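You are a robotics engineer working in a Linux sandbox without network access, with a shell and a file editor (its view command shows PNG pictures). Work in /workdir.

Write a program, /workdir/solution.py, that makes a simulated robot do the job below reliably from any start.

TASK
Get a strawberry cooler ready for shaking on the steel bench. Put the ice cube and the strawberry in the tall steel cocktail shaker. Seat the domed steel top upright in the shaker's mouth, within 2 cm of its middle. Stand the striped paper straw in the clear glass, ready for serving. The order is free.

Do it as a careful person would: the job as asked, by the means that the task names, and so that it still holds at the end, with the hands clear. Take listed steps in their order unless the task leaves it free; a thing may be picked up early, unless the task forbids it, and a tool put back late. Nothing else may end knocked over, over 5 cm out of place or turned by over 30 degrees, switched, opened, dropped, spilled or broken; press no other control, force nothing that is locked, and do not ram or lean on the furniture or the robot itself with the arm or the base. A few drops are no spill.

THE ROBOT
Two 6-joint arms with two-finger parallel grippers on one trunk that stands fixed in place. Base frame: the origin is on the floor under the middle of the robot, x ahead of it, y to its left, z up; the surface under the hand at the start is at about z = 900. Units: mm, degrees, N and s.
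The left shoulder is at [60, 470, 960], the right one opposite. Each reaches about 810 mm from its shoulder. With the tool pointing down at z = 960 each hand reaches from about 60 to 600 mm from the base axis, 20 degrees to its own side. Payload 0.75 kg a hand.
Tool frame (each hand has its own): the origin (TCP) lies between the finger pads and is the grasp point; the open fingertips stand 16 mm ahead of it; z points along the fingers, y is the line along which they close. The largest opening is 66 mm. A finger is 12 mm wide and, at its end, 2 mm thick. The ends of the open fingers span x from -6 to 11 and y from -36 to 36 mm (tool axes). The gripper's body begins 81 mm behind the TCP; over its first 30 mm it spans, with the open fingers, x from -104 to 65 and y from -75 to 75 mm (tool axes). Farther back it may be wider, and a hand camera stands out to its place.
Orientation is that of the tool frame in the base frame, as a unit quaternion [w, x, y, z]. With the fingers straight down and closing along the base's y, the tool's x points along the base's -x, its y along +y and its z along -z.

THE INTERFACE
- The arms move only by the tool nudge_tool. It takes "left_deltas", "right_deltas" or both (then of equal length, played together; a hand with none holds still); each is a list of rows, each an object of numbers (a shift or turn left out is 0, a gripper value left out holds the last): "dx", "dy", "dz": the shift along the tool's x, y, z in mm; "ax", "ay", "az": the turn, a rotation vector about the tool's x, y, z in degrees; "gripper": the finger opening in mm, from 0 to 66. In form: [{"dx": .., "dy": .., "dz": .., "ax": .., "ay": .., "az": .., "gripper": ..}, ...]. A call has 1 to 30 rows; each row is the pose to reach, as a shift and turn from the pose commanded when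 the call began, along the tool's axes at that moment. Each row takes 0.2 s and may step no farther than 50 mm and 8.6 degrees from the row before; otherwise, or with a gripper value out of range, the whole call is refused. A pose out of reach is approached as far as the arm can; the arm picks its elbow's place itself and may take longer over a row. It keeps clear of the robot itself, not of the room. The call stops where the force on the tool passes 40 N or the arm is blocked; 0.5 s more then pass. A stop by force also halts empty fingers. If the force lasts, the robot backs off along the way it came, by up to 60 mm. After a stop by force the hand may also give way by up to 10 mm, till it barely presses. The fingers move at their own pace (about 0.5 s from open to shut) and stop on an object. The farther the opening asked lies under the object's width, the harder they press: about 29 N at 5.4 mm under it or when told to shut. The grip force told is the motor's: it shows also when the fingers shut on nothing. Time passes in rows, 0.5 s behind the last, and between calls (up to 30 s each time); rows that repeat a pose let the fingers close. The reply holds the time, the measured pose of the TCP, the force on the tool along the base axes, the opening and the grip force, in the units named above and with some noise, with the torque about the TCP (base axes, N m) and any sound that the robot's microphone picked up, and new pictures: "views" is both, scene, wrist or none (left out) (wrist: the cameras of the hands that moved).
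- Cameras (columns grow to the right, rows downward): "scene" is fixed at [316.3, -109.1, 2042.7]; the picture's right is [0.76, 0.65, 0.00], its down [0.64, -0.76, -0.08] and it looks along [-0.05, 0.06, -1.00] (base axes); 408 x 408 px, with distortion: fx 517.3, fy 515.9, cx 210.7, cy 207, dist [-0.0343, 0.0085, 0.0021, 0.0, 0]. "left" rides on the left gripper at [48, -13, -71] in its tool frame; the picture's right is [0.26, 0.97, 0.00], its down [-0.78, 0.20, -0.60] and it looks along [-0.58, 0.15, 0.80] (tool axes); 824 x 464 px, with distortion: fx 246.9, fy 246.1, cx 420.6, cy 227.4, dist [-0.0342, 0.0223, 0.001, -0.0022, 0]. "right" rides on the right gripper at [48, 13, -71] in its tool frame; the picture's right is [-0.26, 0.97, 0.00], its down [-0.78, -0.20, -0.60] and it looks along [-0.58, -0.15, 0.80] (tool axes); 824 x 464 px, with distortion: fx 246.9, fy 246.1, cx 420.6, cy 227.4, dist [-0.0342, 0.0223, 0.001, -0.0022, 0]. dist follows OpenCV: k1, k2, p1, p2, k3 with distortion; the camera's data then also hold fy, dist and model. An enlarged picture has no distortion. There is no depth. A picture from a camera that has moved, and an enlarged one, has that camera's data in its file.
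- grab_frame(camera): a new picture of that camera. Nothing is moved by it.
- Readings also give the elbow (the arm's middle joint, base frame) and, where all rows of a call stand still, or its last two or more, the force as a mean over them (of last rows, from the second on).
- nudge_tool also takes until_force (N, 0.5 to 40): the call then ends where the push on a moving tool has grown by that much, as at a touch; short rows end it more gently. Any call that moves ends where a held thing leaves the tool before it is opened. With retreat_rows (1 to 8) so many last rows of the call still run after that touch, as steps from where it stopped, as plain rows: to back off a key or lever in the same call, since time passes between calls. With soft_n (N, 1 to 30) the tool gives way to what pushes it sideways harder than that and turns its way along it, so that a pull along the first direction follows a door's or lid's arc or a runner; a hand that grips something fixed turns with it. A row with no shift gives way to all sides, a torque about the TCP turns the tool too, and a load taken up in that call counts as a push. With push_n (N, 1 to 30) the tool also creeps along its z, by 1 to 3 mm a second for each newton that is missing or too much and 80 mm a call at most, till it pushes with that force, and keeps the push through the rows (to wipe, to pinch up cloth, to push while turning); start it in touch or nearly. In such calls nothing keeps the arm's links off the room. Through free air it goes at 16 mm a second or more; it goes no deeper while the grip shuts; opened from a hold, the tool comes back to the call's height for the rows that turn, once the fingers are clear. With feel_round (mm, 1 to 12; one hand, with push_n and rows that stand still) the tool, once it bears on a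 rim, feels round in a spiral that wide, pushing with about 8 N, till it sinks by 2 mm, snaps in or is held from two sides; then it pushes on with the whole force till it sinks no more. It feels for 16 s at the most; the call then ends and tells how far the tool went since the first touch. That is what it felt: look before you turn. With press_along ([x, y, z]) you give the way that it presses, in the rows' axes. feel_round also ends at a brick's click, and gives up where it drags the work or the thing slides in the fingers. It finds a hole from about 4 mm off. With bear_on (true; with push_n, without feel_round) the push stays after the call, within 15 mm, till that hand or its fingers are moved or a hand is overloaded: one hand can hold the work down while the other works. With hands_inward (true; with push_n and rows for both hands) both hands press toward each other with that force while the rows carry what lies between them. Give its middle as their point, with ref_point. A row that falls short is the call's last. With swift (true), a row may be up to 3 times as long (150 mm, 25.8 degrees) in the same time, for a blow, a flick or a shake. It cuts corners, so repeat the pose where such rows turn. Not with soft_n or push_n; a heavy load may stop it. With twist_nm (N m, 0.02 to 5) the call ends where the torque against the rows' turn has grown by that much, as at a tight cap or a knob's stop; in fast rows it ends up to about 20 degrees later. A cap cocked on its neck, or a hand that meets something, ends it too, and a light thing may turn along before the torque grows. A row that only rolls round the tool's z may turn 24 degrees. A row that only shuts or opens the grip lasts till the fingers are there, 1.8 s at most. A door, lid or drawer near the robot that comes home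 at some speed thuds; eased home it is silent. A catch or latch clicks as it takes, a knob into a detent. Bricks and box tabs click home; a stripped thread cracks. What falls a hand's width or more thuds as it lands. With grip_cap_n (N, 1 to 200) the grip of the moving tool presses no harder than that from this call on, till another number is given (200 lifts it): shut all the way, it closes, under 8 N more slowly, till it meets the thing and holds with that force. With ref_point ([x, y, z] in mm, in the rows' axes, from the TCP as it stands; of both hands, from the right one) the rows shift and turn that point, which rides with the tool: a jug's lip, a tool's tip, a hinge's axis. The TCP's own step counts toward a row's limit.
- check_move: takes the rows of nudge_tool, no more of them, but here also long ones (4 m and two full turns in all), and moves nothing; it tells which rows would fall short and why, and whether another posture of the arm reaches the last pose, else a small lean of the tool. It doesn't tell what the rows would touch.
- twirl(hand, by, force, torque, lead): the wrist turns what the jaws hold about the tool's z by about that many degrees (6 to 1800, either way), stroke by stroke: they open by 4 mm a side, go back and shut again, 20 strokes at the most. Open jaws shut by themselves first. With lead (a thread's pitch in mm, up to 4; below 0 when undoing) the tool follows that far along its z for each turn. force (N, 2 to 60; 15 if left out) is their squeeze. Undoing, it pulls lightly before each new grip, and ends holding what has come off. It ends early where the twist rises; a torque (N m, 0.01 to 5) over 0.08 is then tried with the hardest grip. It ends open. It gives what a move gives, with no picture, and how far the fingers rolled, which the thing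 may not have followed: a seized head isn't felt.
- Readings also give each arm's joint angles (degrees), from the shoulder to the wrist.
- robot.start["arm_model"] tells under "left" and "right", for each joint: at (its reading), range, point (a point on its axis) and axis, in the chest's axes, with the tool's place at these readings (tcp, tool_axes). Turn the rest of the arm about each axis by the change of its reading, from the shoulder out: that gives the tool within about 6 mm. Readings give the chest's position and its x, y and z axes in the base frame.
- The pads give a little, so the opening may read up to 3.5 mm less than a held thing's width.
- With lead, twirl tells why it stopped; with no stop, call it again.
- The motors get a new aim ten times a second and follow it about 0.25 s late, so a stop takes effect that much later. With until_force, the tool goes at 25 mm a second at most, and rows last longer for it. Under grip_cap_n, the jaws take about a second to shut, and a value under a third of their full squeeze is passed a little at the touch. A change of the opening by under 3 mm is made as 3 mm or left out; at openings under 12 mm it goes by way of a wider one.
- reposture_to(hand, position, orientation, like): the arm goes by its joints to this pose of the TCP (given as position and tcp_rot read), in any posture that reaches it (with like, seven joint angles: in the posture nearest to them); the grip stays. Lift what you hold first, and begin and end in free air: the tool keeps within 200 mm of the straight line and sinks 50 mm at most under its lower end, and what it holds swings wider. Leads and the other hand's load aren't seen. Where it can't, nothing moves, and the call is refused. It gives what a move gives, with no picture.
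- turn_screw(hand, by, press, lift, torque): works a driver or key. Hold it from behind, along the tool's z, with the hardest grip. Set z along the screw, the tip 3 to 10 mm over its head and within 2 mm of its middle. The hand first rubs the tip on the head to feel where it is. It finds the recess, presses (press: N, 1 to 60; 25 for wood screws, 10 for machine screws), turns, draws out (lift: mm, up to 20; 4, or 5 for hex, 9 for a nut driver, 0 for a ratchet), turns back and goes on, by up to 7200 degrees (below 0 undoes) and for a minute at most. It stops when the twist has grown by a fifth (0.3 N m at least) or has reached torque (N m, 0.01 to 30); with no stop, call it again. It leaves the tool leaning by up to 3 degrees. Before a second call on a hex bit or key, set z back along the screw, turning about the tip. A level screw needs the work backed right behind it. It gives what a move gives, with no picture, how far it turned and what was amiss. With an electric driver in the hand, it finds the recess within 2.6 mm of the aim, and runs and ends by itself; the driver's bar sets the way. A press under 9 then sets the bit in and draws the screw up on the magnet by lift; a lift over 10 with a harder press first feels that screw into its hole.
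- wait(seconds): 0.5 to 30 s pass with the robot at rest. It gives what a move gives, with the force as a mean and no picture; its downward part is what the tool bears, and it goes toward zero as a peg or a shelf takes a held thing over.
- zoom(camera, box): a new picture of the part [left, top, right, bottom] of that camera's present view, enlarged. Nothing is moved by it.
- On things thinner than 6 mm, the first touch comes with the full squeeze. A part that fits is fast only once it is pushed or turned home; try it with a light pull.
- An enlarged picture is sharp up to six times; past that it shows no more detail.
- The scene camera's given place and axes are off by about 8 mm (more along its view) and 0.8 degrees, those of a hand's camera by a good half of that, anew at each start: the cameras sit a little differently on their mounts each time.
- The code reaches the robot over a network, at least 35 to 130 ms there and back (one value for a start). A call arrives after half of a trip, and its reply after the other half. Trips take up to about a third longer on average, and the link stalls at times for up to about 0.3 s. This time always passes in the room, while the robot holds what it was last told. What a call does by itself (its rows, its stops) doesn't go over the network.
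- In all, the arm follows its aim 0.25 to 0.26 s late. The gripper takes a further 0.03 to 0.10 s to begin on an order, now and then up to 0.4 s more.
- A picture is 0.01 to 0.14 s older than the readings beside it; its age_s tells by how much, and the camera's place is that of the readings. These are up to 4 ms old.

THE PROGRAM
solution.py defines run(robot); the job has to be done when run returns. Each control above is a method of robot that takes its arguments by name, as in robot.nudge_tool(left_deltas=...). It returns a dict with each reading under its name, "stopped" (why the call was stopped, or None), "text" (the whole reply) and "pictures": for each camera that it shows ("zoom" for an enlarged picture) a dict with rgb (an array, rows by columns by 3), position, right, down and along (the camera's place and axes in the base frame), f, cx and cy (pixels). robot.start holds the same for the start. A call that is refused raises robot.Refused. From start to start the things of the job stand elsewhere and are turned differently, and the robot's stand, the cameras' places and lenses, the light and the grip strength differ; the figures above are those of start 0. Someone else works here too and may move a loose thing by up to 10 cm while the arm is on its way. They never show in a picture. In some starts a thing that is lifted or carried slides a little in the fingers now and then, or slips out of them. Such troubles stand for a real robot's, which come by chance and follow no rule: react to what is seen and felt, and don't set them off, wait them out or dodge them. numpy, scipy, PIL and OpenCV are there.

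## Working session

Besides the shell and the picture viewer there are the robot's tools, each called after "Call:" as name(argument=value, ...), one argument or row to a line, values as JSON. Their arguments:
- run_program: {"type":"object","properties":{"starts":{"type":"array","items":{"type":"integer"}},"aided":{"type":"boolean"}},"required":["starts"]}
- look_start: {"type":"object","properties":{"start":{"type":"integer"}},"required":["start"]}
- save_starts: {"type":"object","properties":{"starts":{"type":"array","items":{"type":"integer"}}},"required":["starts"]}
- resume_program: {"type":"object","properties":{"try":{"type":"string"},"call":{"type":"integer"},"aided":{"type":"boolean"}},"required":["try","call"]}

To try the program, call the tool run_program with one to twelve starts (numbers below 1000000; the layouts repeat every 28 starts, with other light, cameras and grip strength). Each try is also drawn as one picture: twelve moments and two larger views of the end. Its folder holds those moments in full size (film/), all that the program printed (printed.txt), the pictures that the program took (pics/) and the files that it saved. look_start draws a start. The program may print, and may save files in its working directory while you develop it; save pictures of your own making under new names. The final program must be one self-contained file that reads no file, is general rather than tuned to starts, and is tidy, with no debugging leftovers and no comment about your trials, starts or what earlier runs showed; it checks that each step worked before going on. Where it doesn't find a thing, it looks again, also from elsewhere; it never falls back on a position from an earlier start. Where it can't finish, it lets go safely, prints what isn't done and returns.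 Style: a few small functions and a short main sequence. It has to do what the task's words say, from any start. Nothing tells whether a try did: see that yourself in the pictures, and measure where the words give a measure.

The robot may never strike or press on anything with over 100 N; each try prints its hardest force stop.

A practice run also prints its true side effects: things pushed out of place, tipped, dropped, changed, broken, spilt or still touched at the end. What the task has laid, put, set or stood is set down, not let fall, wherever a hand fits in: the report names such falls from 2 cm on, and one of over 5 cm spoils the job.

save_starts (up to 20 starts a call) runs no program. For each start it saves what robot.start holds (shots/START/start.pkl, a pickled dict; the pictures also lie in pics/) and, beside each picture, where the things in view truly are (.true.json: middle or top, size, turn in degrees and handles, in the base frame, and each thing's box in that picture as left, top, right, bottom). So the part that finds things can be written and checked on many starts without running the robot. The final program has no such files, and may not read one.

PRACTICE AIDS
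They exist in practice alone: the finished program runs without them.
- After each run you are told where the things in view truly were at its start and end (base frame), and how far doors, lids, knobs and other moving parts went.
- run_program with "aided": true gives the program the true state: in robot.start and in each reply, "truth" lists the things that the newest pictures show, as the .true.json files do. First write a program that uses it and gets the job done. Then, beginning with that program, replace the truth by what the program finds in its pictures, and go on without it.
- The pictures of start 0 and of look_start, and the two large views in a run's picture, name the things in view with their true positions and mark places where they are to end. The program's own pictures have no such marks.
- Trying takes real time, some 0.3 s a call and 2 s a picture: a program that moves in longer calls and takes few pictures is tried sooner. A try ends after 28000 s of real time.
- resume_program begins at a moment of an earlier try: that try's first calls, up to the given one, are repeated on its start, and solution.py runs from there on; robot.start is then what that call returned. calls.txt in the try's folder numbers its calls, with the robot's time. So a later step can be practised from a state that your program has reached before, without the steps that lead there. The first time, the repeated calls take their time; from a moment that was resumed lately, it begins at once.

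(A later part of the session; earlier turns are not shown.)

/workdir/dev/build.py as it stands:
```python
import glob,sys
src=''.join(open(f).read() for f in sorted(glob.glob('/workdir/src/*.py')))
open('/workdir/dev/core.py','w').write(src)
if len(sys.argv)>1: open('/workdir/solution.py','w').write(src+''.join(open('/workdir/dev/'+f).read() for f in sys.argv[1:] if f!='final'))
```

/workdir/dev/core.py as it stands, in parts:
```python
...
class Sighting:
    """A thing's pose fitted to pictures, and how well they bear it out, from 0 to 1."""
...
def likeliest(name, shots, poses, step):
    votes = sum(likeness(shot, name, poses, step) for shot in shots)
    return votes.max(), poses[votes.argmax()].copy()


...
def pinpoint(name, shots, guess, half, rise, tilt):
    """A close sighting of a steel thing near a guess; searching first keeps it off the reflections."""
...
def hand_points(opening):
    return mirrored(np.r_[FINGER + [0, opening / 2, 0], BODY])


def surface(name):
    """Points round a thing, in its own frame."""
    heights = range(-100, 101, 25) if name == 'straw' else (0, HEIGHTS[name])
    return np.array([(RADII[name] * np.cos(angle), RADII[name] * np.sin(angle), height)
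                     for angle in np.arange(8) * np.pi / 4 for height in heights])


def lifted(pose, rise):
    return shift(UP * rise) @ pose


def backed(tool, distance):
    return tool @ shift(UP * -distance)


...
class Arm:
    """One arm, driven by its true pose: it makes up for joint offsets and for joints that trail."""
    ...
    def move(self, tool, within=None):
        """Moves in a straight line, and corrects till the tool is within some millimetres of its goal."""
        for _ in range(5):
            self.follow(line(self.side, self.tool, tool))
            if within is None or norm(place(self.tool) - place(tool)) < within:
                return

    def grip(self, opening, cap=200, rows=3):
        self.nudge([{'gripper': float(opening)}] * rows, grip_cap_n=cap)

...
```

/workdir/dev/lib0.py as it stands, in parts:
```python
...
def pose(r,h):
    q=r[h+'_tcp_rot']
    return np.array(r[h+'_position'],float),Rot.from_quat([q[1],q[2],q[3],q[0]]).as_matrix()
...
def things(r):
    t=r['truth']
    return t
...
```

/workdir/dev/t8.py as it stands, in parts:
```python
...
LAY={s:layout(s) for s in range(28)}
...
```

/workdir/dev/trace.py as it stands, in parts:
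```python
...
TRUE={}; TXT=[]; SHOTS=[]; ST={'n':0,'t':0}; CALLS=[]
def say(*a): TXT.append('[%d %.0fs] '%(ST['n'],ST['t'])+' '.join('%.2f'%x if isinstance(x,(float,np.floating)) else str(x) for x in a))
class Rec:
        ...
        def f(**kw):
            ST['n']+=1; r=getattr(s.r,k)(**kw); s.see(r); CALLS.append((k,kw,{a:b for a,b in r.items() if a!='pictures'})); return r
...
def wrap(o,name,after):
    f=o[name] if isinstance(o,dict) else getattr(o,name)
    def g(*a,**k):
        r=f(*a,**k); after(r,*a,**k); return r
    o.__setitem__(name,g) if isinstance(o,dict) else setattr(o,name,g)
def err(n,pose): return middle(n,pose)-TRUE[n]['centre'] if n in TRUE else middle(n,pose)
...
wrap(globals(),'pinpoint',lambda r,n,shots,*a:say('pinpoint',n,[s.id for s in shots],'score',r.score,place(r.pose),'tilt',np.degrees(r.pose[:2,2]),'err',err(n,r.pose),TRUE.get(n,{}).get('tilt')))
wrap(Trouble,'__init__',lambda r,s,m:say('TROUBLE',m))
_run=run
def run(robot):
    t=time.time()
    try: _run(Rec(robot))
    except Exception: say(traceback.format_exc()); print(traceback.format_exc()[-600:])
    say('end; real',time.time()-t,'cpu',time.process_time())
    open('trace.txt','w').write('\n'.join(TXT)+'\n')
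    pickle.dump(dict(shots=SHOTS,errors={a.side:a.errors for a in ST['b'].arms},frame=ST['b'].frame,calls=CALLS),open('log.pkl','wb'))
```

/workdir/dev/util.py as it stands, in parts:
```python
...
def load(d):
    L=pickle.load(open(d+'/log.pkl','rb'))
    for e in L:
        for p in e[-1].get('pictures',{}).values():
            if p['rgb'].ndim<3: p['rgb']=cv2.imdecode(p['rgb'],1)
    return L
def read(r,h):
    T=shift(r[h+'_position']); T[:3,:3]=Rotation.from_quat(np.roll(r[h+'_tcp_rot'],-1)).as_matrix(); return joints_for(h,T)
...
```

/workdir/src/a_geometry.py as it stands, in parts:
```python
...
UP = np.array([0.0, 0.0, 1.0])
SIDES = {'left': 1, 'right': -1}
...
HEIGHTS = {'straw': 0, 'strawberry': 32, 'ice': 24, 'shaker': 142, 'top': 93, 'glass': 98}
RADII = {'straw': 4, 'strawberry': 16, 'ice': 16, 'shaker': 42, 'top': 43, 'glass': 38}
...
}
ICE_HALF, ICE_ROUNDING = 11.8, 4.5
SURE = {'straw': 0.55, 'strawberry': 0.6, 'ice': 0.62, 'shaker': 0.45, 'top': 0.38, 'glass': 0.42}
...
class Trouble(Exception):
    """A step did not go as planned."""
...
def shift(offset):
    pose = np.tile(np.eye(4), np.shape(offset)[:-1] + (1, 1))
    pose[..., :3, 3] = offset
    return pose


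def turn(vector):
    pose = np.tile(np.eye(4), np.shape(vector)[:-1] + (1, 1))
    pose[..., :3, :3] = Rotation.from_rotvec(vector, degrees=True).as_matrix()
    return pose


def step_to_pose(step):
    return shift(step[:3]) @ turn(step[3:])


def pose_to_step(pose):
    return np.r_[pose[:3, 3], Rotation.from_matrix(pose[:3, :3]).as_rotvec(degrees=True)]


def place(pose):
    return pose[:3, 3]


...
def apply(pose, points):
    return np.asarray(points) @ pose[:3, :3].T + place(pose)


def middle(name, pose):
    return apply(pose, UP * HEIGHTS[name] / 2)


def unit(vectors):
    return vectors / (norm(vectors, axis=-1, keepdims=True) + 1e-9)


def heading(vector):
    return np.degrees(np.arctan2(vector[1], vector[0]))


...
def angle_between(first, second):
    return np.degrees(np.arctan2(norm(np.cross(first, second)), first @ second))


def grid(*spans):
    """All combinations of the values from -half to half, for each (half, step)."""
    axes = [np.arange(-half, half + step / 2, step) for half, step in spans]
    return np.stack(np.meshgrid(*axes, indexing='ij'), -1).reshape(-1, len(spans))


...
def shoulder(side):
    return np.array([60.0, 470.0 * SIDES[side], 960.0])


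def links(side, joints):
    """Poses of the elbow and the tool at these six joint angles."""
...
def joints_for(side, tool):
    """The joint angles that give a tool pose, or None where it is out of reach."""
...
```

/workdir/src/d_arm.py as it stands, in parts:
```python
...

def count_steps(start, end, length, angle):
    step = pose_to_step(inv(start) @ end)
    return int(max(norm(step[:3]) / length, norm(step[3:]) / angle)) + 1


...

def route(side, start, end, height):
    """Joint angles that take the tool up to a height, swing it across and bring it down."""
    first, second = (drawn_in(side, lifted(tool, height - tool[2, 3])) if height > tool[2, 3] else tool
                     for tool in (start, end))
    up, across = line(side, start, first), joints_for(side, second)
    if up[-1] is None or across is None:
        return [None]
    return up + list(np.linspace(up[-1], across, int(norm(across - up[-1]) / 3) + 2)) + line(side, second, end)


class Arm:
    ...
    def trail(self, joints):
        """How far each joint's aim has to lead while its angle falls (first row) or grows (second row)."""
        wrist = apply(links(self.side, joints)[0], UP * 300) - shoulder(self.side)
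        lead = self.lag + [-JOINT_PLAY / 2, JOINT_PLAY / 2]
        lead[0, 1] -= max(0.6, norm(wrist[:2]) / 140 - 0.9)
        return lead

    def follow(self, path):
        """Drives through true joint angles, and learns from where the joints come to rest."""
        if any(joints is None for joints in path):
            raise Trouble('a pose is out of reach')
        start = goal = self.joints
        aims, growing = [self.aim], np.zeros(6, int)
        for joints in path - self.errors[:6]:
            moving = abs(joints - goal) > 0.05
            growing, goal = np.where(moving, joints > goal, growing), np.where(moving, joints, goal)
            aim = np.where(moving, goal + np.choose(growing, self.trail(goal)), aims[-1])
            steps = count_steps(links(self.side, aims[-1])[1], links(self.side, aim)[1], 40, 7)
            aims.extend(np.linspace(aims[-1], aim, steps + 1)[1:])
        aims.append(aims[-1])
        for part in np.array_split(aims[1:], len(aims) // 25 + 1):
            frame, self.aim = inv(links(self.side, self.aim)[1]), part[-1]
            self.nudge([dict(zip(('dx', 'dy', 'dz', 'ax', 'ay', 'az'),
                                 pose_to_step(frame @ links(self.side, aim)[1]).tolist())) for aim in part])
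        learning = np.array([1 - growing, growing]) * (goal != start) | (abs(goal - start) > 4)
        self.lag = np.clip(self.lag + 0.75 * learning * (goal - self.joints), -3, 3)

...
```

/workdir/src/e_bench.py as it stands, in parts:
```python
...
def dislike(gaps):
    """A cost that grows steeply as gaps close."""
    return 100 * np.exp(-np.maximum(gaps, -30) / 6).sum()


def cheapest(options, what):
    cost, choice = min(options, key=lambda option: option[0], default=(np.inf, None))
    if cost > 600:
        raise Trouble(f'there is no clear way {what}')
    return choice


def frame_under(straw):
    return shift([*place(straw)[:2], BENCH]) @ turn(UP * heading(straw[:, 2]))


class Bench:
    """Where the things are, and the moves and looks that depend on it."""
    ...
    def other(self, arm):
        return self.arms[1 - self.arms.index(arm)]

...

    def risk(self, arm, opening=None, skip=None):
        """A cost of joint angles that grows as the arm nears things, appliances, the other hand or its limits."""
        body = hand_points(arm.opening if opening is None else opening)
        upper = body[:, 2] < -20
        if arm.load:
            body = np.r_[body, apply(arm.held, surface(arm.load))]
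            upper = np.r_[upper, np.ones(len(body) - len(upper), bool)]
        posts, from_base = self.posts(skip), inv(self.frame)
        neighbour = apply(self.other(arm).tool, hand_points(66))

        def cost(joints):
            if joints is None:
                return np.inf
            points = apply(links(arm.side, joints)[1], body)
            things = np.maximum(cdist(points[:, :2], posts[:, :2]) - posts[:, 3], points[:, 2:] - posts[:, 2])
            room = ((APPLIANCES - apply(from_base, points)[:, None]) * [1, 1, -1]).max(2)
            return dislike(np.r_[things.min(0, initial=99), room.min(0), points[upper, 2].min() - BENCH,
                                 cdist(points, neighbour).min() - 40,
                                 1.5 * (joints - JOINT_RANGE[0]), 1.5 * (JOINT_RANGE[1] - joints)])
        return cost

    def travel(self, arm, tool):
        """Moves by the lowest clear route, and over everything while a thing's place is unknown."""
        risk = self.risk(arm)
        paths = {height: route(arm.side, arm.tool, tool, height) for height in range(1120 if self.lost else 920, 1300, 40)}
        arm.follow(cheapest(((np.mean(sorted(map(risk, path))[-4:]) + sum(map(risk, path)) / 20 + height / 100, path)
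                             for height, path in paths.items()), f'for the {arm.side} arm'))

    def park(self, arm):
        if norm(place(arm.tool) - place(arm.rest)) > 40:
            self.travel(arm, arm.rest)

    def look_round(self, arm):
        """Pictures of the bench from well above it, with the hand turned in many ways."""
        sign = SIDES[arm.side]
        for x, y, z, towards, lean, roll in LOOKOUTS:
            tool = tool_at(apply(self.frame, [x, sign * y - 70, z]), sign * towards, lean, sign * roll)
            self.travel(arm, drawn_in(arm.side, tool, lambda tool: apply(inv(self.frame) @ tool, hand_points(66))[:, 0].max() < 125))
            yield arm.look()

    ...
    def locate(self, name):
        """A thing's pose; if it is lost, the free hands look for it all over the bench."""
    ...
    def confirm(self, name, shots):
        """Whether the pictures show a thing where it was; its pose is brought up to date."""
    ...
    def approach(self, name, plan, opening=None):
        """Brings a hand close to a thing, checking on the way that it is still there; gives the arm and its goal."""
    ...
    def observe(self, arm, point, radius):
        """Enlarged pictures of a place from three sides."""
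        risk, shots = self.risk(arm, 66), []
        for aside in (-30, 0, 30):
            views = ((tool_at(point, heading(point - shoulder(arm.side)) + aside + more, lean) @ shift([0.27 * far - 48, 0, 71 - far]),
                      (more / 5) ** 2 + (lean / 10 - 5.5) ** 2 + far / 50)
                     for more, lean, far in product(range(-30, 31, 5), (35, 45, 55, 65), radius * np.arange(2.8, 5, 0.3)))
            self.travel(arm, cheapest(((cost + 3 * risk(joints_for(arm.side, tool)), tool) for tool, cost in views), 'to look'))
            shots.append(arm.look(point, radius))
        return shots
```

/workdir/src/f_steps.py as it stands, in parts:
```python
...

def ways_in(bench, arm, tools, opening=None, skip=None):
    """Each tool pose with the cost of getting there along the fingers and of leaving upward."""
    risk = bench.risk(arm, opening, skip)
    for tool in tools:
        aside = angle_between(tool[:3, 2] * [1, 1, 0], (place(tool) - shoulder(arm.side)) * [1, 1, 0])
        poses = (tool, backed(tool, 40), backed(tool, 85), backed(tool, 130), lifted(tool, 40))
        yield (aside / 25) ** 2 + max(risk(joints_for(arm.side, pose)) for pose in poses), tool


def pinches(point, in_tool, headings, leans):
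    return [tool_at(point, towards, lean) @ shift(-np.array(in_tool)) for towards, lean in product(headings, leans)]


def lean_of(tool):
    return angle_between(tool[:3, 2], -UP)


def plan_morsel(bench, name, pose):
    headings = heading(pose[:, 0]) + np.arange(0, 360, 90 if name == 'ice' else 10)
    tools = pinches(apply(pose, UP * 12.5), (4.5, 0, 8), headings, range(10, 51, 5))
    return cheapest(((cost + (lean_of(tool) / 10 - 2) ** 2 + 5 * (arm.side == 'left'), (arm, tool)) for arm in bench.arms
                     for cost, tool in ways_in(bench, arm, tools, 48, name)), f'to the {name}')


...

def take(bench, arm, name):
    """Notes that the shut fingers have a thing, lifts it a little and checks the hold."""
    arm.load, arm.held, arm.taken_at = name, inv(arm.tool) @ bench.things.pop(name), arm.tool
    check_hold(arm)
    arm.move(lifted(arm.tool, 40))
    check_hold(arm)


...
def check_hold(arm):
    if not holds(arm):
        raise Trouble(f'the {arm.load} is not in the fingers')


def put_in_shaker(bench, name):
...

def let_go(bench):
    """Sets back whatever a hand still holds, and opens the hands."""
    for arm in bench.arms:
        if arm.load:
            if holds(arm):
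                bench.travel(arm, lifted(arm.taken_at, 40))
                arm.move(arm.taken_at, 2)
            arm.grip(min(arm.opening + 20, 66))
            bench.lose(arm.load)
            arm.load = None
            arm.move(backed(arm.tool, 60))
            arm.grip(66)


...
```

```bash
cd /workdir && cat runs/024_start0/trace.txt; ls -la runs/024_start0; tail -3 runs/024_start0/calls.txt | cut -c1-200
```

```text
[26 86s]   truth moved shaker [448.0, -79.0, 971.0] [436.0, -129.0, 971.0] 0
[30 101s] plan for the left arm 103.56
[57 189s] find straw [14, 15, 16] (60, 60) score 0.74 vis 13.41 err [ 3.5  0.3 -0.9]
[57 189s] find strawberry [14, 15, 16] (180, 360) score 0.86 vis 12.69 err [ 1.9 -0.  -0.6]
[57 189s] find ice [14, 15, 16] (180, 360) score 0.69 vis 12.85 err [ 1.3 -0.8 -0.1]
[57 189s] find shaker [14, 15, 16] (180, 360) score 0.37 vis 12.32 err [ 2.1 -1.4  0.7]
[57 189s] find top [14, 15, 16] (180, 360) score 0.50 vis 9.50 err [ 1.1 -0.7  0.7]
[57 189s] find glass [14, 15, 16] (180, 360) score 0.51 vis 11.31 err [ 5.5  0.7 -1. ]
[57 189s] survey [ 0.2 -0.1  0.2  0.  -1.   0.4  1.3  1.8 -0.5 -0.3 -0.2 -0.1] [ 0.8  0.3 -0.4 -2.9 -0.1  0.  -2.4  0.7 -7.5 -0.2  0.1  0. ] straw [2.1 1.7] strawberry [1.1 1.3] ice [0.8 1. ] top [0.8 0.9] glass [3.9 1.5]
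[59 230s] travel left [ 250.  400. 1170.] h-15 l10 off [ 1.2 -1.9 -0.5] cost 11.77
[61 238s] travel right [ 323. -204. 1190.] h-10 l0 off [-0.1 -0.5  0.6] cost 40.19
[62 238s] find shaker [17] (180, 360) score 0.46 vis 0.47 err [1.5 0.9 0.1]
[64 249s] travel right [ 185. -177. 1120.] h60 l55 off [ 0.9 -0.5 -3.4] cost 31.29
[65 249s] find shaker [17, 18] (180, 360) score 0.63 vis 1.26 err [0.7 1.5 0.1]
[68 265s] travel right [ 327. -363. 1120.] h100 l55 off [ 2.1 -1.1  5.9] cost 11.80
[69 265s] find shaker [17, 18, 19] (180, 360) score 0.62 vis 2.26 err [1.9 0.9 0.2]
[69 265s] plan to the ice 94.89
[71 275s] travel right [ 457. -261. 1047.] h100 l15 off [ 1.  -0.4  0.3] cost 79.30
[72 276s] grip right 48 -> 47.90 0.00
[73 276s] find ice [20] (30, 30) score 0.77 vis 1.00 err [-0.8  3.2 -0.1]
[75 282s] travel right [ 454. -242.  974.] h100 l15 off [ 0.6 -0.   1.7] cost 66.35
[76 282s] find ice [21] (30, 30) score 0.90 vis 1.00 err [ 0.1  2.8 -0.2]
[77 284s] move right [ 451. -230.  936.] h100 l15 off [ 0.2  0.7 -0.1] [3.2, 0.5, 6.6]
[78 285s] move right [ 451. -226.  921.] h100 l15 off [ 0.4 -0.1  0.9] [4.5, 0.1, 8.2]
[79 288s] grip right 0 -> 23.50 7.70
[80 289s] move right [ 451. -225.  962.] h99 l16 off [-2.4 -0.9 -2.5] [-0.8, -1.1, -10.1]
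[80 289s] plan into the shaker -5.30
[82 298s] travel right [ 418. -152. 1162.] h50 l15 off [ 0.3  1.7 -2.4] cost 29.47
[83 298s] find shaker [22] (30, 30) score 0.67 vis 0.72 err [1.4 0.8 0. ]
[84 301s] travel right [ 431. -137. 1089.] h50 l15 off [ 0.6 -0.7  2.2] cost 10.86
[85 301s] find shaker [23] (30, 30) score 0.61 vis 0.65 err [1.  1.3 0. ]
[86 303s] move right [ 439. -126. 1076.] h50 l15 off [-0.4  0.2 -1.9] [-15.2, -14.0, -8.6]
[87 304s] move right [ 439. -126. 1036.] h50 l15 off [0.1 1.6 0.1] [9.1, 8.9, -0.6]
[88 306s] grip right 30.50 -> 30.40 0.10
[89 307s] move right [ 436. -130. 1095.] h50 l15 off [-0.1 -1.4 -0.6] [-17.6, -14.4, -13.1]
[90 309s] grip right 66 -> 66.00 0.00
[90 309s] plan to the strawberry 2.15
[91 315s] travel right [ 278. -176. 1048.] h57 l10 off [ 0.7  0.4 -1.7] cost 11.44
[92 316s] grip right 48 -> 47.90 0.00
[93 316s] find strawberry [24] (30, 30) score 0.92 vis 1.00 err [1.2 1.7 0. ]
[94 319s] travel right [ 285. -165.  975.] h57 l10 off [0.1 0.4 3.5] cost 10.43
[95 319s] find strawberry [25] (30, 30) score 0.95 vis 1.00 err [0.9 2.1 0.1]
[96 320s] move right [ 288. -159.  936.] h57 l10 off [ 0.9 -1.   0.2] [1.8, 2.1, 7.5]
[97 321s] move right [ 290. -156.  921.] h57 l10 off [-0.1  0.  -0.8] [1.0, 2.7, 7.0]
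[98 325s] grip right 0 -> 28.90 2.80
[99 326s] move right [ 289. -156.  959.] h57 l10 off [-1.1 -1.3 -6.3] [0.5, 0.4, -9.8]
[99 326s] plan into the shaker 1.43
[101 334s] travel right [ 417. -152. 1161.] h50 l15 off [ 0.3  1.1 -0.1] cost 11.33
[102 334s] find shaker [26] (30, 30) score 0.68 vis 0.76 err [ 0.7  0.1 -0.1]
[103 337s] travel right [ 430. -137. 1089.] h50 l15 off [-0.5 -0.   3.3] cost 10.72
[104 337s] find shaker [27] (30, 30) score 0.65 vis 0.63 err [0.6 2.3 0.1]
[105 338s] move right [ 439. -125. 1076.] h50 l15 off [-1.3 -1.  -0.7] [-15.7, -15.2, -8.6]
[106 339s] move right [ 439. -125. 1036.] h50 l15 off [-0.2 -0.6  1.9] [20.2, 16.1, 6.7]
[107 342s]   truth moved ice [444.0, -132.0, 916.0] [441.0, -141.0, 916.0] 179
[107 342s] grip right 35.90 -> 35.90 0.00
[108 343s] move right [ 435. -129. 1095.] h50 l15 off [ 1.7 -0.1 -2. ] [-16.7, -15.0, -12.1]
[109 345s] grip right 66 -> 66.00 0.00
[111 352s] travel right [ 250. -400. 1170.] h15 l10 off [-0.4  1.1 -0.4] cost 10.05
[111 352s] end; real 557.06 cpu 50.54
total 5476
drwxr-xr-x  4 agent agent    4096 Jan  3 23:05 .
drwxr-xr-x 29 agent agent    4096 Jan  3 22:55 ..
-rw-r--r--  1 agent agent    2414 Jan  1  1970 calls.txt
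drwxr-xr-x  2 agent agent    4096 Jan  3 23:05 film
-rw-r--r--  1 agent agent 1057586 Jan  1  1970 film.png
-rw-r--r--  1 agent agent 4470861 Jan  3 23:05 log.pkl
drwxr-xr-x  2 agent agent    4096 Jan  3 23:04 pics
-rw-r--r--  1 agent agent       0 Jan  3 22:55 printed.txt
-rw-r--r--  1 agent agent   42957 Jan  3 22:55 solution.py
-rw-r--r--  1 agent agent    4420 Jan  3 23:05 trace.txt
109 345.4 s nudge_tool
110 349.1 s nudge_tool
111 352.4 s nudge_tool
```

```bash
cd /workdir && ls src
python3 - <<'E'
s=open('src/d_arm.py').read()
a=s.index('def count_steps'); b=s.index('def route')
s=s[:a]+'''def strides(start, end, length, angle):
    step = pose_to_step(inv(start) @ end)
    return max(norm(step[:3]) / length, norm(step[3:]) / angle)


def line(side, start, end):
    """Joint angles along a straight move of the tool; None stands for a pose out of reach."""
    steps = np.linspace(0, pose_to_step(inv(start) @ end), int(strides(start, end, 20, 5)) + 2)
    return [joints_for(side, start @ step_to_pose(step)) for step in steps[1:]]


def paced(side, path):
    """A joint path cut into even rows that the tool may follow, with a last one for coming to rest."""
    tools = [links(side, joints)[1] for joints in path]
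    progress = np.cumsum([0] + [strides(*pair, 44, 7.8) for pair in zip(tools, tools[1:])])
    marks = np.r_[np.linspace(0, progress[-1], int(progress[-1]) + 2)[1:], progress[-1]]
    return np.transpose([np.interp(marks, progress, angles) for angles in np.transpose(path)])


'''+s[b:]
a=s.index("            aim = np.where(moving, goal + np.choose"); b=s.index("            frame, self.aim =")
s=s[:a]+'''            aims.append(np.where(moving, goal + np.choose(growing, self.trail(goal)), aims[-1]))
        rows = paced(self.side, aims)
        for part in np.array_split(rows, len(rows) // 22 + 1):
'''+s[b:]
open('src/d_arm.py','w').write(s)
E
cat src/e_bench.py | sed -n 1,80p | head -5
```

```text
a_geometry.py
b_vision.py
c_calib.py
d_arm.py
e_bench.py
f_steps.py


# ---------------------------------------------------------------- the bench

def dislike(gaps):
```

```bash
cd /workdir && python3 - <<'E'
s=open('src/f_steps.py').read()
a=s.index('def let_go'); b=s.index('def run')
new='''def plan_top(bench, name, pose):
    options = []
    for arm, lean in product(bench.arms, range(25, 81, 5)):
        seats = pinches(apply(bench.things['shaker'], UP * (HEIGHTS['shaker'] + CAP)), (3, 0, 3), range(-90, 91, 10), [lean])
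        grasps = pinches(apply(pose, UP * CAP), (3, 0, 3), range(-120, 121, 10), [lean])
        onward = min(cost for cost, _ in ways_in(bench, arm, seats, 66)) + (lean / 10 - 3.5) ** 2
        options += [(cost + onward, (arm, tool)) for cost, tool in ways_in(bench, arm, grasps, 66, name)]
    return cheapest(options, 'to the top')


def plan_setting(bench, arm, spot, attitude, rise):
    """The load's pose at a spot, turned about the vertical as suits the arm there and some way above."""
    poses = shift(spot) @ turn(np.outer(range(0, 360, 10), UP)) @ attitude
    risk = bench.risk(arm, 66, laden=False)
    return cheapest(((sum(risk(joints_for(arm.side, lifted(pose, up) @ inv(arm.held))) for up in (0, rise))
                      + askew(arm, pose @ inv(arm.held)), pose) for pose in poses), f'to set down the {arm.load}')


def sight_mouth(bench, watcher, top):
    """Close sightings of the shaker and of the top, which is expected at a pose."""
    shots = bench.observe(watcher, apply(bench.things['shaker'], UP * 160), 85)
    if not bench.confirm('shaker', shots):
        return None, None
    return pinpoint('shaker', shots, bench.things['shaker'], 4, 4, 0), pinpoint('top', shots, top, 12, 10, 6)


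def seat_top(bench):
    bench.locate('shaker')
    arm, grasp = bench.approach('top', plan_top, 66)
    arm.move(backed(grasp, 15))
    arm.move(grasp, 1.5)
    arm.grip(0)
    take(bench, arm, 'top')
    for _ in range(6):
        seat = plan_setting(bench, arm, apply(bench.locate('shaker'), UP * HEIGHTS['shaker']), np.eye(4), 30)
        bench.travel(arm, lifted(seat, 20) @ inv(arm.held))
        shaker, top = sight_mouth(bench, bench.other(arm), arm.tool @ arm.held)
        if shaker is None:
            continue
        arm.held = inv(arm.tool) @ top.pose
        seat[:3, 3] = apply(shaker.pose, UP * HEIGHTS['shaker'])
        for rise in (14, 9, 5, 2, -2, -7):
            arm.move(lifted(seat, rise) @ inv(arm.held))
        if (arm.tool @ arm.held)[2, 3] < seat[2, 3] - 4:
            break
        arm.move(lifted(arm.tool, 15))
    else:
        raise Trouble('the top did not go into the mouth')
    arm.move(lifted(seat, -20) @ inv(arm.held))
    arm.grip(66)
    arm.load, bench.things['top'] = None, lifted(seat, -10)
    arm.move(backed(arm.tool, 70))
    sight_mouth(bench, bench.other(arm), bench.things['top'])


def plan_straw(bench, name, pose):
    tools = [tool for end in (-1, 1) for tool in pinches(apply(pose, UP * end * STRAW_GRIP), (4, 0, 5), [heading(-end * pose[:, 2])], [33])]
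    return cheapest(((cost + 100 * (arm.side == 'right'), (arm, tool)) for arm in bench.arms
                     for cost, tool in ways_in(bench, arm, tools, 30, name)), 'to the straw')


def nip(arm):
    """Shuts the fingers just onto the straw, which a full squeeze would crush."""
    width = 7.9
    for attempt in range(30):
        arm.grip(width, 3)
        if arm.squeeze > 1:
            return
        width = min(width, max(arm.opening - 0.1, 7.5))
        arm.grip(13 + 5 * attempt % 13, 3)
    raise Trouble('the fingers found no hold on the straw')


def stand_straw(bench):
    bench.locate('glass')
    arm, grasp = bench.approach('straw', plan_straw, 66)
    arm.grip(28)
    arm.move(backed(grasp, 15))
    arm.move(grasp, 1.5)
    nip(arm)
    take(bench, arm, 'straw')
    attitude = turn([0, 195, 0]) @ shift(UP * -100)
    for _ in range(3):
        floor = apply(bench.locate('glass'), UP * 14)
        stand = plan_setting(bench, arm, floor, attitude, 115)
        bench.travel(arm, lifted(stand, 115) @ inv(arm.held))
        shots = bench.observe(bench.other(arm), floor + UP * 130, 140)
        if bench.confirm('glass', shots):
            break
    else:
        raise Trouble('the glass did not stay in sight')
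    check_hold(arm)
    swings = turn(grid((20, 1), (20, 1), (0, 1)))[:, None] @ shift(grid((0, 1), (0, 1), (10, 2.5)) + UP * STRAW_GRIP)
    poses = arm.tool @ arm.held @ shift(UP * -STRAW_GRIP) @ swings.reshape(-1, 4, 4)
    straw = sight_straw(shots, poses)
    arm.held = inv(arm.tool) @ straw.pose
    stand = shift(apply(bench.things['glass'], UP * 14) - floor) @ stand
    for rise in (105, 20, 0):
        arm.move(lifted(stand, rise) @ inv(arm.held), 2)
    check_hold(arm)
    arm.grip(24, 3)
    arm.load, bench.things['straw'] = None, stand
    arm.move(lifted(arm.tool, 60))
    arm.grip(66)
    shots = bench.observe(bench.other(arm), floor + UP * 90, 110)
    sight_straw(shots, leaning_straws(bench.things['glass']))


def sight_straw(shots, poses):
    return Sighting('straw', shots, likeliest('straw', shots, poses, 2.5)[1], (5, 5, 5, 5, 5, 5))


def leaning_straws(glass):
    """The poses of a straw that stands on the floor of the glass and leans on its rim."""
    tips = grid((24, 3), (24, 3), (0, 1)) + UP * 14
    rims = turn(np.outer(range(0, 360, 5), UP))[:, :3, :3] @ [31, 0, HEIGHTS['glass']]
    halfway = unit(unit(rims[:, None] - tips) + UP).reshape(-1, 3)
    return glass @ shift(np.tile(tips, (len(rims), 1))) @ turn(180 * halfway) @ shift(UP * 100)


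'''
s=s[:a]+new+s[a:b]+'''def run(robot):
    bench = Bench(robot)
    bench.survey()
    for step in (lambda: put_in_shaker(bench, 'ice'), lambda: put_in_shaker(bench, 'strawberry'), lambda: seat_top(bench), lambda: stand_straw(bench)):
        for _ in range(2):
            try:
                step()
                break
            except Trouble as trouble:
                print(trouble)
                let_go(bench)
    for arm in bench.arms:
        bench.park(arm)
'''
s=s.replace('''        aside = angle_between(tool[:3, 2] * [1, 1, 0], (place(tool) - shoulder(arm.side)) * [1, 1, 0])
''','').replace("yield (aside / 25) ** 2 + max","yield askew(arm, tool) + max")
s=s.replace('''def ways_in(''','''def askew(arm, tool):
    """A cost for fingers that point across the arm."""
    return (angle_between(tool[:3, 2] * [1, 1, 0], (place(tool) - shoulder(arm.side)) * [1, 1, 0]) / 25) ** 2


def ways_in(''',1)
open('src/f_steps.py','w').write(s)
s=open('src/e_bench.py').read()
s=s.replace("def risk(self, arm, opening=None, skip=None):","def risk(self, arm, opening=None, skip=None, laden=True):").replace("""        if arm.load:
            body""","""        if arm.load and laden:
            body""")
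open('src/e_bench.py','w').write(s)
s=open('src/a_geometry.py').read()
s=s.replace("ICE_HALF, ICE","# The top is held this far over its foot, and the straw this far from its middle.\nCAP, STRAW_GRIP = 76, 82\nICE_HALF, ICE",1)
open('src/a_geometry.py','w').write(s)
s=open('dev/trace.py').read()
s=s.replace("wrap(Trouble,","wrap(globals(),'sight_straw',lambda r,shots,p:say('sight_straw',[s.id for s in shots],'score',r.score,'vis',r.visible,place(r.pose),'tilt',angle_between(r.pose[:3,2],UP),'err',err('straw',r.pose),TRUE.get('straw',{}).get('tilt'),'from guess',pose_to_step(inv(p[len(p)//2])@r.pose)))\nwrap(Trouble,")
open('dev/trace.py','w').write(s)
E
cat > dev/fake.py <<'E'
# kinematic dry run of the planner on all layouts (no vision)
from util import *
from t8 import LAY
class Fake:
    class Refused(Exception): pass
    def __init__(s,k):
        st=pickle.load(open(f'/workdir/shots/{k}/start.pkl','rb')); s.start=st; s.T={h:links(h,read(st,h))[1] for h in SIDES}; s.w=dict(left=66,right=66); s.t=0
    def nudge_tool(s,**kw):
        r=dict(stopped=None,text='')
        for h in SIDES:
            rows=kw.get(h+'_deltas',[]); prev=np.eye(4)
            assert len(rows)<=30
            for row in rows:
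                d=step_to_pose(np.array([row.get(k,0) for k in('dx','dy','dz','ax','ay','az')],float)); assert strides(prev,d,50,8.6)<1; prev=d; s.t+=.2
                if 'gripper' in row: s.w[h]=row['gripper'] or (45 if kw.get('grip_cap_n',200)>20 else 26)
            s.T[h]=s.T[h]@prev
            r.update({h+'_position':place(s.T[h]),h+'_tcp_rot':np.roll(Rotation.from_matrix(s.T[h][:3,:3]).as_quat(),1),h+'_grip_width':s.w[h],h+'_finger_force':2})
        s.t+=.65; return r
class S:
    def __init__(s,p): s.pose=p; s.margin=.3; s.visible=3; s.score=.8
Arm.trail=lambda s,j:np.zeros((2,6)); Arm.look=lambda s,*a:None
Bench.confirm=lambda s,n,sh:True
Bench.review=lambda *a:True
core.pinpoint=lambda n,sh,g,*a:S(g); core.sight_straw=lambda sh,p:S(p[len(p)//2])
LOG=[]; _c=core.cheapest
def ch(o,w):
    o=list(o); c,v=min(o,key=lambda x:x[0])
    if 'arm' not in w and w!='to look':
        t=v[1] if isinstance(v,tuple) else v@inv([a for a in B[0].arms if a.load][0].held)
        LOG.append('%s%s:%.0f(h%.0f l%.0f)'%(w.split()[-1][-5:],'L' if isinstance(v,tuple) and v[0].side=='left' else '',c,heading(t[:,2]),lean_of(t)))
    elif w=='to look': LOG.append('%.0f'%heading(v[:,2])+('!%.0f'%c if c>100 else ''))
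    elif c>150: LOG.append('%s!%.0f'%(w.split()[-2][0],c))
    return _c(o,w)
core.cheapest=ch; B=[0]
def survey(b):
    B[0]=b; b.frame=frame_under(T0['straw'])
    for a in b.arms: b.park(b.other(a)); list(b.look_round(a))
    b.things=dict(T); b.lost=set(); LOG.append('[%.0fs]'%b.robot.t)
Bench.survey=survey
if __name__=='__main__':
  for k in map(int,sys.argv[1:]) if sys.argv[1:] else range(28):
    T0=T=LAY[k]; LOG.clear(); r=Fake(k)
    try: core.run(r)
    except Trouble as e: print(e)
    print(k,' '.join(LOG),'%.0fs'%r.t)
E
time python3 dev/fake.py
```

```text
0 [58s] ice:32(h-81 l10) haker:2(h50 l35) berry:2(h63 l15) haker:2(h50 l35) top:0(h30 l35) top:0(h41 l35) -80 -55 -25 -80 -55 -25 strawL:10(h-3 l33) straw:1(h-20 l72) 28 58 88 28 58 88 189s
1 [57s] ice:3(h-5 l20) haker:2(h50 l35) berry:1(h61 l20) haker:2(h50 l35) top:1(h0 l35) top:0(h45 l35) -81 -56 -26 -81 -56 -26 strawL:10(h-3 l33) straw:1(h-70 l72) 27 57 87 27 57 87 180s
2 [58s] iceL:11(h-29 l20) hakerL:5(h-30 l40) berryL:14(h-78 l10) hakerL:5(h-30 l40) topL:13(h-50 l65) top:2(h-30 l65) 19 49 79 19 49 79 strawL:12(h3 l33) straw:1(h-20 l72) 30 60 90 30 60 90 185s
3 [58s] ice:38(h-15 l20) haker:-1(h50 l20) berry:5(h35 l30) haker:-1(h50 l20) top:1(h30 l35) top:0(h51 l35) -81 -56 -26 -81 -56 -26 strawL:11(h2 l33) straw:1(h-20 l72) 27 57 87 27 57 87 183s
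4 [57s] ice:5(h19 l30) haker:2(h40 l35) berry:5(h24 l30) haker:2(h40 l35) top:2(h10 l40) top:0(h39 l40) -77 -52 -22 -77 -52 -22 strawL:11(h5 l33) straw:1(h-20 l72) 31 61 91 31 61 91 182s
5 [58s] ice:1(h61 l20) haker:0(h60 l20) berry:12(h-8 l35) haker:0(h60 l20) top:1(h40 l35) top:0(h44 l35) -81 -56 -26 -81 -56 -26 strawL:10(h-2 l33) straw:1(h-70 l72) 31 61 91 31 61 91 183s
there is no clear way to the top
there is no clear way to the top
6 [57s] iceL:28(h-23 l50) hakerL:11(h-40 l55) berryL:7(h-59 l30) hakerL:11(h-40 l55) top:4904(h50 l45) top:4904(h50 l45) strawL:12(h5 l33) straw:1(h-20 l72) 31 61 91 31 61 91 146s
7 [56s] ice:0(h44 l20) haker:3(h30 l40) berry:1(h55 l20) haker:3(h30 l40) top:6(h50 l55) top:0(h34 l55) -77 -47 -17 -77 -47 -17 strawL:7(h-3 l33) straw:1(h-60 l72) 19 49 79 19 49 79 178s
8 [56s] ice:18(h86 l10) haker:2(h40 l35) berry:4(h40 l30) haker:2(h40 l35) top:1(h-10 l40) top:0(h32 l40) -78 -53 -23 -78 -53 -23 strawL:8(h-5 l33) straw:1(h-20 l72) 24 54 84 24 54 84 183s
9 [57s] ice:4(h41 l20) haker:2(h40 l35) berry:10(h-21 l35) haker:2(h40 l35) top:1(h30 l35) top:0(h43 l35) -79 -54 -24 -79 -54 -24 strawL:9(h-6 l33) straw:1(h-10 l72) 24 54 79 24 54 79 182s
there is no clear way to the top
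there is no clear way to the top
10 [58s] iceL:21(h-52 l35) hakerL:11(h-60 l55) berryL:5(h-65 l20) hakerL:11(h-60 l55) top:2189(h10 l50) top:2189(h10 l50) strawL:11(h1 l33) straw:1(h-60 l72) 36 66 96 36 66 96 146s
11 [57s] iceL:44(h17 l40) hakerL:11(h-10 l50) berryL:31(h-21 l50) hakerL:11(h-10 l50) topL:30(h-50 l70) top:4(h-10 l70) 17 47 77 22 47 77 strawL:11(h6 l33) straw:1(h-30 l72) 33 63 93 33 63 93 181s
12 [59s] ice:4(h61 l30) haker:-3(h50 l15) berry:9(h17 l35) haker:-3(h50 l15) top:0(h30 l35) top:0(h50 l35) -85 -60 -30 -85 -60 -30 strawL:12(h1 l33) straw:1(h-30 l72) 34 64 94 34 64 94 186s
13 [57s] iceL:6(h-70 l15) hakerL:12(h-50 l55) berry:4(h56 l30) haker:2(h40 l35) top:3(h10 l45) top:0(h37 l45) -76 -51 -21 -76 -51 -21 strawL:9(h-1 l33) straw:1(h-60 l72) 29 59 89 29 59 89 182s
14 [58s] ice:5(h34 l25) haker:-0(h50 l20) berry:3(h63 l30) haker:-0(h50 l20) top:1(h10 l35) top:0(h46 l35) -81 -56 -26 -81 -56 -26 strawL:10(h1 l33) straw:1(h-70 l72) 31 61 91 31 61 91 179s
15 [57s] ice:98(h109 l25) haker:2(h40 l35) berry:10(h-4 l30) haker:2(h40 l35) top:2(h60 l40) top:0(h37 l40) -76 -51 -21 -76 -51 -21 strawL:9(h-3 l33) straw:1(h-20 l72) 27 57 87 27 57 87 186s
16 [57s] ice:15(h5 l45) haker:-7(h40 l10) berry:14(h30 l35) haker:-7(h40 l10) top:0(h30 l35) top:0(h43 l35) -90 -65 -35 -90 -65 -35 strawL:10(h-6 l33) straw:1(h-30 l72) 25 55 85 25 55 85 184s
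17 [57s] ice:40(h44 l35) haker:3(h50 l40) berry:5(h37 l35) haker:3(h50 l40) top:6(h0 l55) top:1(h45 l55) -72 -47 -17 -72 -47 -17 strawL:11(h5 l33) straw:1(h-20 l72) 29 59 89 29 59 89 183s
18 [57s] ice:1(h43 l20) haker:2(h40 l35) berry:12(h-8 l35) haker:2(h40 l35) top:3(h10 l45) top:0(h35 l45) -75 -50 -20 -75 -50 -20 strawL:8(h-6 l33) straw:1(h-10 l72) 21 51 81 21 51 81 182s
19 [56s] ice:1(h25 l25) haker:-0(h40 l20) berry:5(h14 l30) haker:-0(h40 l20) top:0(h20 l35) top:0(h34 l35) -80 -55 -25 -80 -55 -25 strawL:8(h-7 l33) straw:1(h-60 l72) 22 52 82 22 52 82 176s
20 [57s] ice:1(h27 l20) haker:2(h50 l35) berry:0(h43 l20) haker:2(h50 l35) top:2(h10 l40) top:0(h49 l40) -77 -52 -22 -77 -52 -22 strawL:9(h0 l33) straw:1(h-10 l72) 26 56 86 26 56 86 181s
21 [58s] ice:8(h53 l10) haker:-3(h50 l15) berry:0(h45 l20) haker:-3(h50 l15) top:0(h20 l35) top:0(h45 l35) -84 -59 -29 -84 -59 -29 strawL:11(h-1 l33) straw:1(h-30 l72) 31 61 91 31 61 91 184s
22 [56s] ice:5(h46 l30) haker:2(h30 l40) berry:0(h36 l20) haker:2(h30 l40) top:6(h40 l55) top:0(h29 l55) -78 -48 -18 -78 -48 -18 strawL:7(h-3 l33) straw:1(h-10 l72) 23 53 83 23 53 78 182s
23 [56s] ice:2(h7 l25) haker:11(h40 l50) berryL:21(h-65 l40) hakerL:11(h-40 l55) topL:82(h-40 l80) top:4(h-14 l80) 12 42 72 17 42 72 strawL:7(h0 l33) straw:2(h-0 l72) 19 49 79 19 49 79 189s
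24 [57s] iceL:7(h-43 l20) hakerL:10(h-20 l50) berry:7(h66 l35) haker:2(h50 l40) top:4(h10 l50) top:0(h43 l50) -74 -49 -19 -74 -49 -19 strawL:11(h4 l33) straw:1(h-30 l72) 35 65 95 35 65 95 184s
there is no clear way to the top
there is no clear way to the top
25 [58s] iceL:15(h-10 l35) hakerL:2(h-60 l40) berryL:14(h-23 l35) hakerL:2(h-60 l40) top:7627(h30 l35) top:7627(h30 l35) strawL:12(h6 l33) straw:1(h-60 l72) 36 66 96 36 66 96 143s
there is no clear way into the shakerTraceback (most recent call last):
  File "/workdir/dev/fake.py", line 43, in <module>
    try: core.run(r)
         ~~~~~~~~^^^
  File "/workdir/dev/core.py", line 966, in run
    step()
    ~~~~^^
  File "/workdir/dev/core.py", line 963, in <lambda>
    for step in (lambda: put_in_shaker(bench, 'ice'), lambda: put_in_shaker(bench, 'strawberry'), lambda: seat_top(bench), lambda: stand_straw(bench)):
                         ~~~~~~~~~~~~~^^^^^^^^^^^^^^
  File "/workdir/dev/core.py", line 811, in put_in_shaker
    arm, grasp = bench.approach(name, plan_morsel, 48)
                 ~~~~~~~~~~~~~~^^^^^^^^^^^^^^^^^^^^^^^
  File "/workdir/dev/core.py", line 724, in approach
    pose = self.locate(name)
  File "/workdir/dev/core.py", line 704, in locate
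    self.record(name, self.find(name, shots[-3:], self.centre, WORK_AREA))
                      ~~~~~~~~~^^^^^^^^^^^^^^^^^^^^^^^^^^^^^^^^^^^^^^^^^^
  File "/workdir/dev/core.py", line 650, in find
    return find(name, shots, centre, half, taken=taken)
  File "/workdir/dev/core.py", line 369, in find
    peaks = [likeliest(name, shots, cell @ (shift(spot) @ resting(name, yaw)), 2.5)
             ~~~~~~~~~^^^^^^^^^^^^^^^^^^^^^^^^^^^^^^^^^^^^^^^^^^^^^^^^^^^^^^^^^^^^^
  File "/workdir/dev/core.py", line 361, in likeliest
    votes = sum(likeness(shot, name, poses, step) for shot in shots)
  File "/workdir/dev/core.py", line 361, in <genexpr>
    votes = sum(likeness(shot, name, poses, step) for shot in shots)
                ~~~~~~~~^^^^^^^^^^^^^^^^^^^^^^^^^
  File "/workdir/dev/core.py", line 278, in likeness
    seen = shot.view @ poses
           ^^^^^^^^^
AttributeError: 'NoneType' object has no attribute 'view'

real	2m26.057s
user	2m26.010s
sys	0m0.128s
```

```bash
cd /workdir && python3 - <<'E'
s=open('src/e_bench.py').read()
a=s.index('    def risk('); b=s.index('        def cost(joints)')
s=s[:a]+'''    def risk(self, arm, opening=None, skip=None):
        """A cost of joint angles that grows as the arm nears things, appliances, the other hand or its limits.

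        With an opening it is for planning ahead: the hand is taken as empty and the other one as parked.
        """
        body = hand_points(opening or arm.opening)
        upper = body[:, 2] < -20
        if arm.load and not opening:
            body = np.r_[body, apply(arm.held, surface(arm.load))]
            upper = np.r_[upper, np.ones(len(body) - len(upper), bool)]
        posts, from_base = self.posts(skip), inv(self.frame)
        neighbour = apply(self.other(arm).rest if opening else self.other(arm).tool, hand_points(66))

'''+s[b:]
s=s.replace("risk, shots = self.risk(arm, 66), []","risk, shots = self.risk(arm), []")
open('src/e_bench.py','w').write(s)
s=open('src/f_steps.py').read()
s=s.replace("bench.risk(arm, 66, laden=False)","bench.risk(arm, 66)")
a=s.index('def plan_morsel'); b=s.index('def take(')
s=s[:a]+'''def releases(bench, arm):
    """Poses for opening the fingers inside the shaker's mouth, with their costs; deeper is better."""
    mouth = apply(bench.things['shaker'], UP * HEIGHTS['shaker'])
    for depth in (25, 15, 5):
        tools = pinches(mouth - UP * depth, (4.5, 0, 8), -SIDES[arm.side] * np.arange(-10, 91, 10), range(10, 61, 5))
        for cost, tool in ways_in(bench, arm, tools, 36, 'shaker'):
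            points = apply(tool, hand_points(36)) - mouth
            gap = np.hypot(norm(points[:, :2], axis=1) - RADII['shaker'], points[:, 2].clip(0)).min()
            yield cost + dislike(2 * gap) - depth + lean_of(tool) / 5, (arm, tool)


def plan_release(bench, name, pose):
    return cheapest((option for arm in bench.arms if arm.load for option in releases(bench, arm)), 'into the shaker')


def plan_morsel(bench, name, pose):
    headings = heading(pose[:, 0]) + np.arange(0, 360, 90 if name == 'ice' else 10)
    tools, options = pinches(apply(pose, UP * 12.5), (4.5, 0, 8), headings, range(10, 51, 5)), []
    for arm in bench.arms:
        onward = min(cost for cost, _ in releases(bench, arm))
        options += [(cost + onward + (lean_of(tool) / 10 - 2) ** 2, (arm, tool))
                    for cost, tool in ways_in(bench, arm, tools, 48, name)]
    return cheapest(options, f'to the {name}')


'''+s[b:]
open('src/f_steps.py','w').write(s)
E
(python3 dev/fake.py 2 6 10 11 13 > dev/o1.txt &  python3 dev/fake.py 23 24 25 26 27 > dev/o2.txt; wait); cat dev/o1.txt dev/o2.txt; python3 dev/build.py trace.py
```

```text
2 [58s] ice:8(h61 l10) haker:3(h50 l30) berry:11(h82 l20) haker:3(h50 l30) top:1(h50 l35) top:0(h50 l35) -79 -54 -24 -79 -54 -24 strawL:12(h3 l33) straw:1(h-20 l72) 30 60 90 30 60 90 186s
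6 [57s] ice:20(h-23 l30) haker:4(h60 l30) berry:4(h61 l20) haker:4(h60 l30) top:1(h30 l35) top:0(h44 l35) -78 -53 -23 -78 -53 -23 strawL:12(h5 l33) straw:1(h-20 l72) 31 61 91 31 61 91 187s
10 [58s] ice:22(h-52 l25) haker:2(h50 l15) berry:2(h55 l20) haker:2(h50 l15) top:0(h40 l35) top:0(h38 l35) -83 -58 -28 -83 -58 -28 strawL:11(h1 l33) straw:1(h-60 l72) 36 66 96 36 66 96 182s
11 [57s] ice:46(h17 l40) haker:13(h50 l40) berry:41(h-21 l50) haker:13(h50 l40) top:6(h10 l55) top:1(h40 l55) -72 -47 -17 -72 -47 -17 strawL:11(h6 l33) straw:1(h-30 l72) 33 63 93 33 63 93 187s
13 [57s] ice:8(h20 l20) haker:4(h50 l30) berry:4(h46 l20) haker:4(h50 l30) top:3(h10 l45) top:0(h37 l45) -76 -51 -21 -76 -51 -21 strawL:9(h-1 l33) straw:1(h-60 l72) 29 59 89 29 59 89 179s
23 [56s] ice:24(h7 l25) haker:22(h40 l50) berryL:34(h-75 l30) hakerL:23(h-40 l55) top:13(h60 l65) top:2(h46 l65) -73 -43 -13 -73 -43 -13 strawL:7(h0 l33) straw:2(h-0 l72) 19 49 79 19 49 79 193s
24 [57s] ice:10(h47 l15) haker:8(h50 l35) berry:9(h56 l20) haker:8(h50 l35) top:4(h10 l50) top:0(h43 l50) -74 -49 -19 -74 -49 -19 strawL:11(h4 l33) straw:1(h-30 l72) 35 65 95 35 65 95 184s
25 [58s] ice:16(h-10 l35) haker:3(h50 l20) berry:7(h37 l30) haker:3(h50 l20) top:0(h30 l35) top:0(h49 l35) -82 -57 -27 -82 -57 -27 strawL:12(h6 l33) straw:1(h-60 l72) 36 66 96 36 66 96 180s
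26 [57s] ice:118(h-27 l35) haker:6(h50 l30) berry:10(h48 l30) haker:6(h50 l30) top:3(h0 l45) top:0(h38 l45) -75 -50 -20 -75 -50 -20 strawL:8(h-6 l33) straw:1(h-20 l72) 21 51 81 21 51 81 185s
27 [58s] ice:5(h11 l20) haker:3(h50 l20) berry:5(h60 l20) haker:3(h50 l20) top:1(h20 l35) top:0(h47 l35) -82 -57 -27 -82 -57 -27 strawL:11(h1 l33) straw:1(h-20 l72) 31 61 91 31 61 91 182s
```

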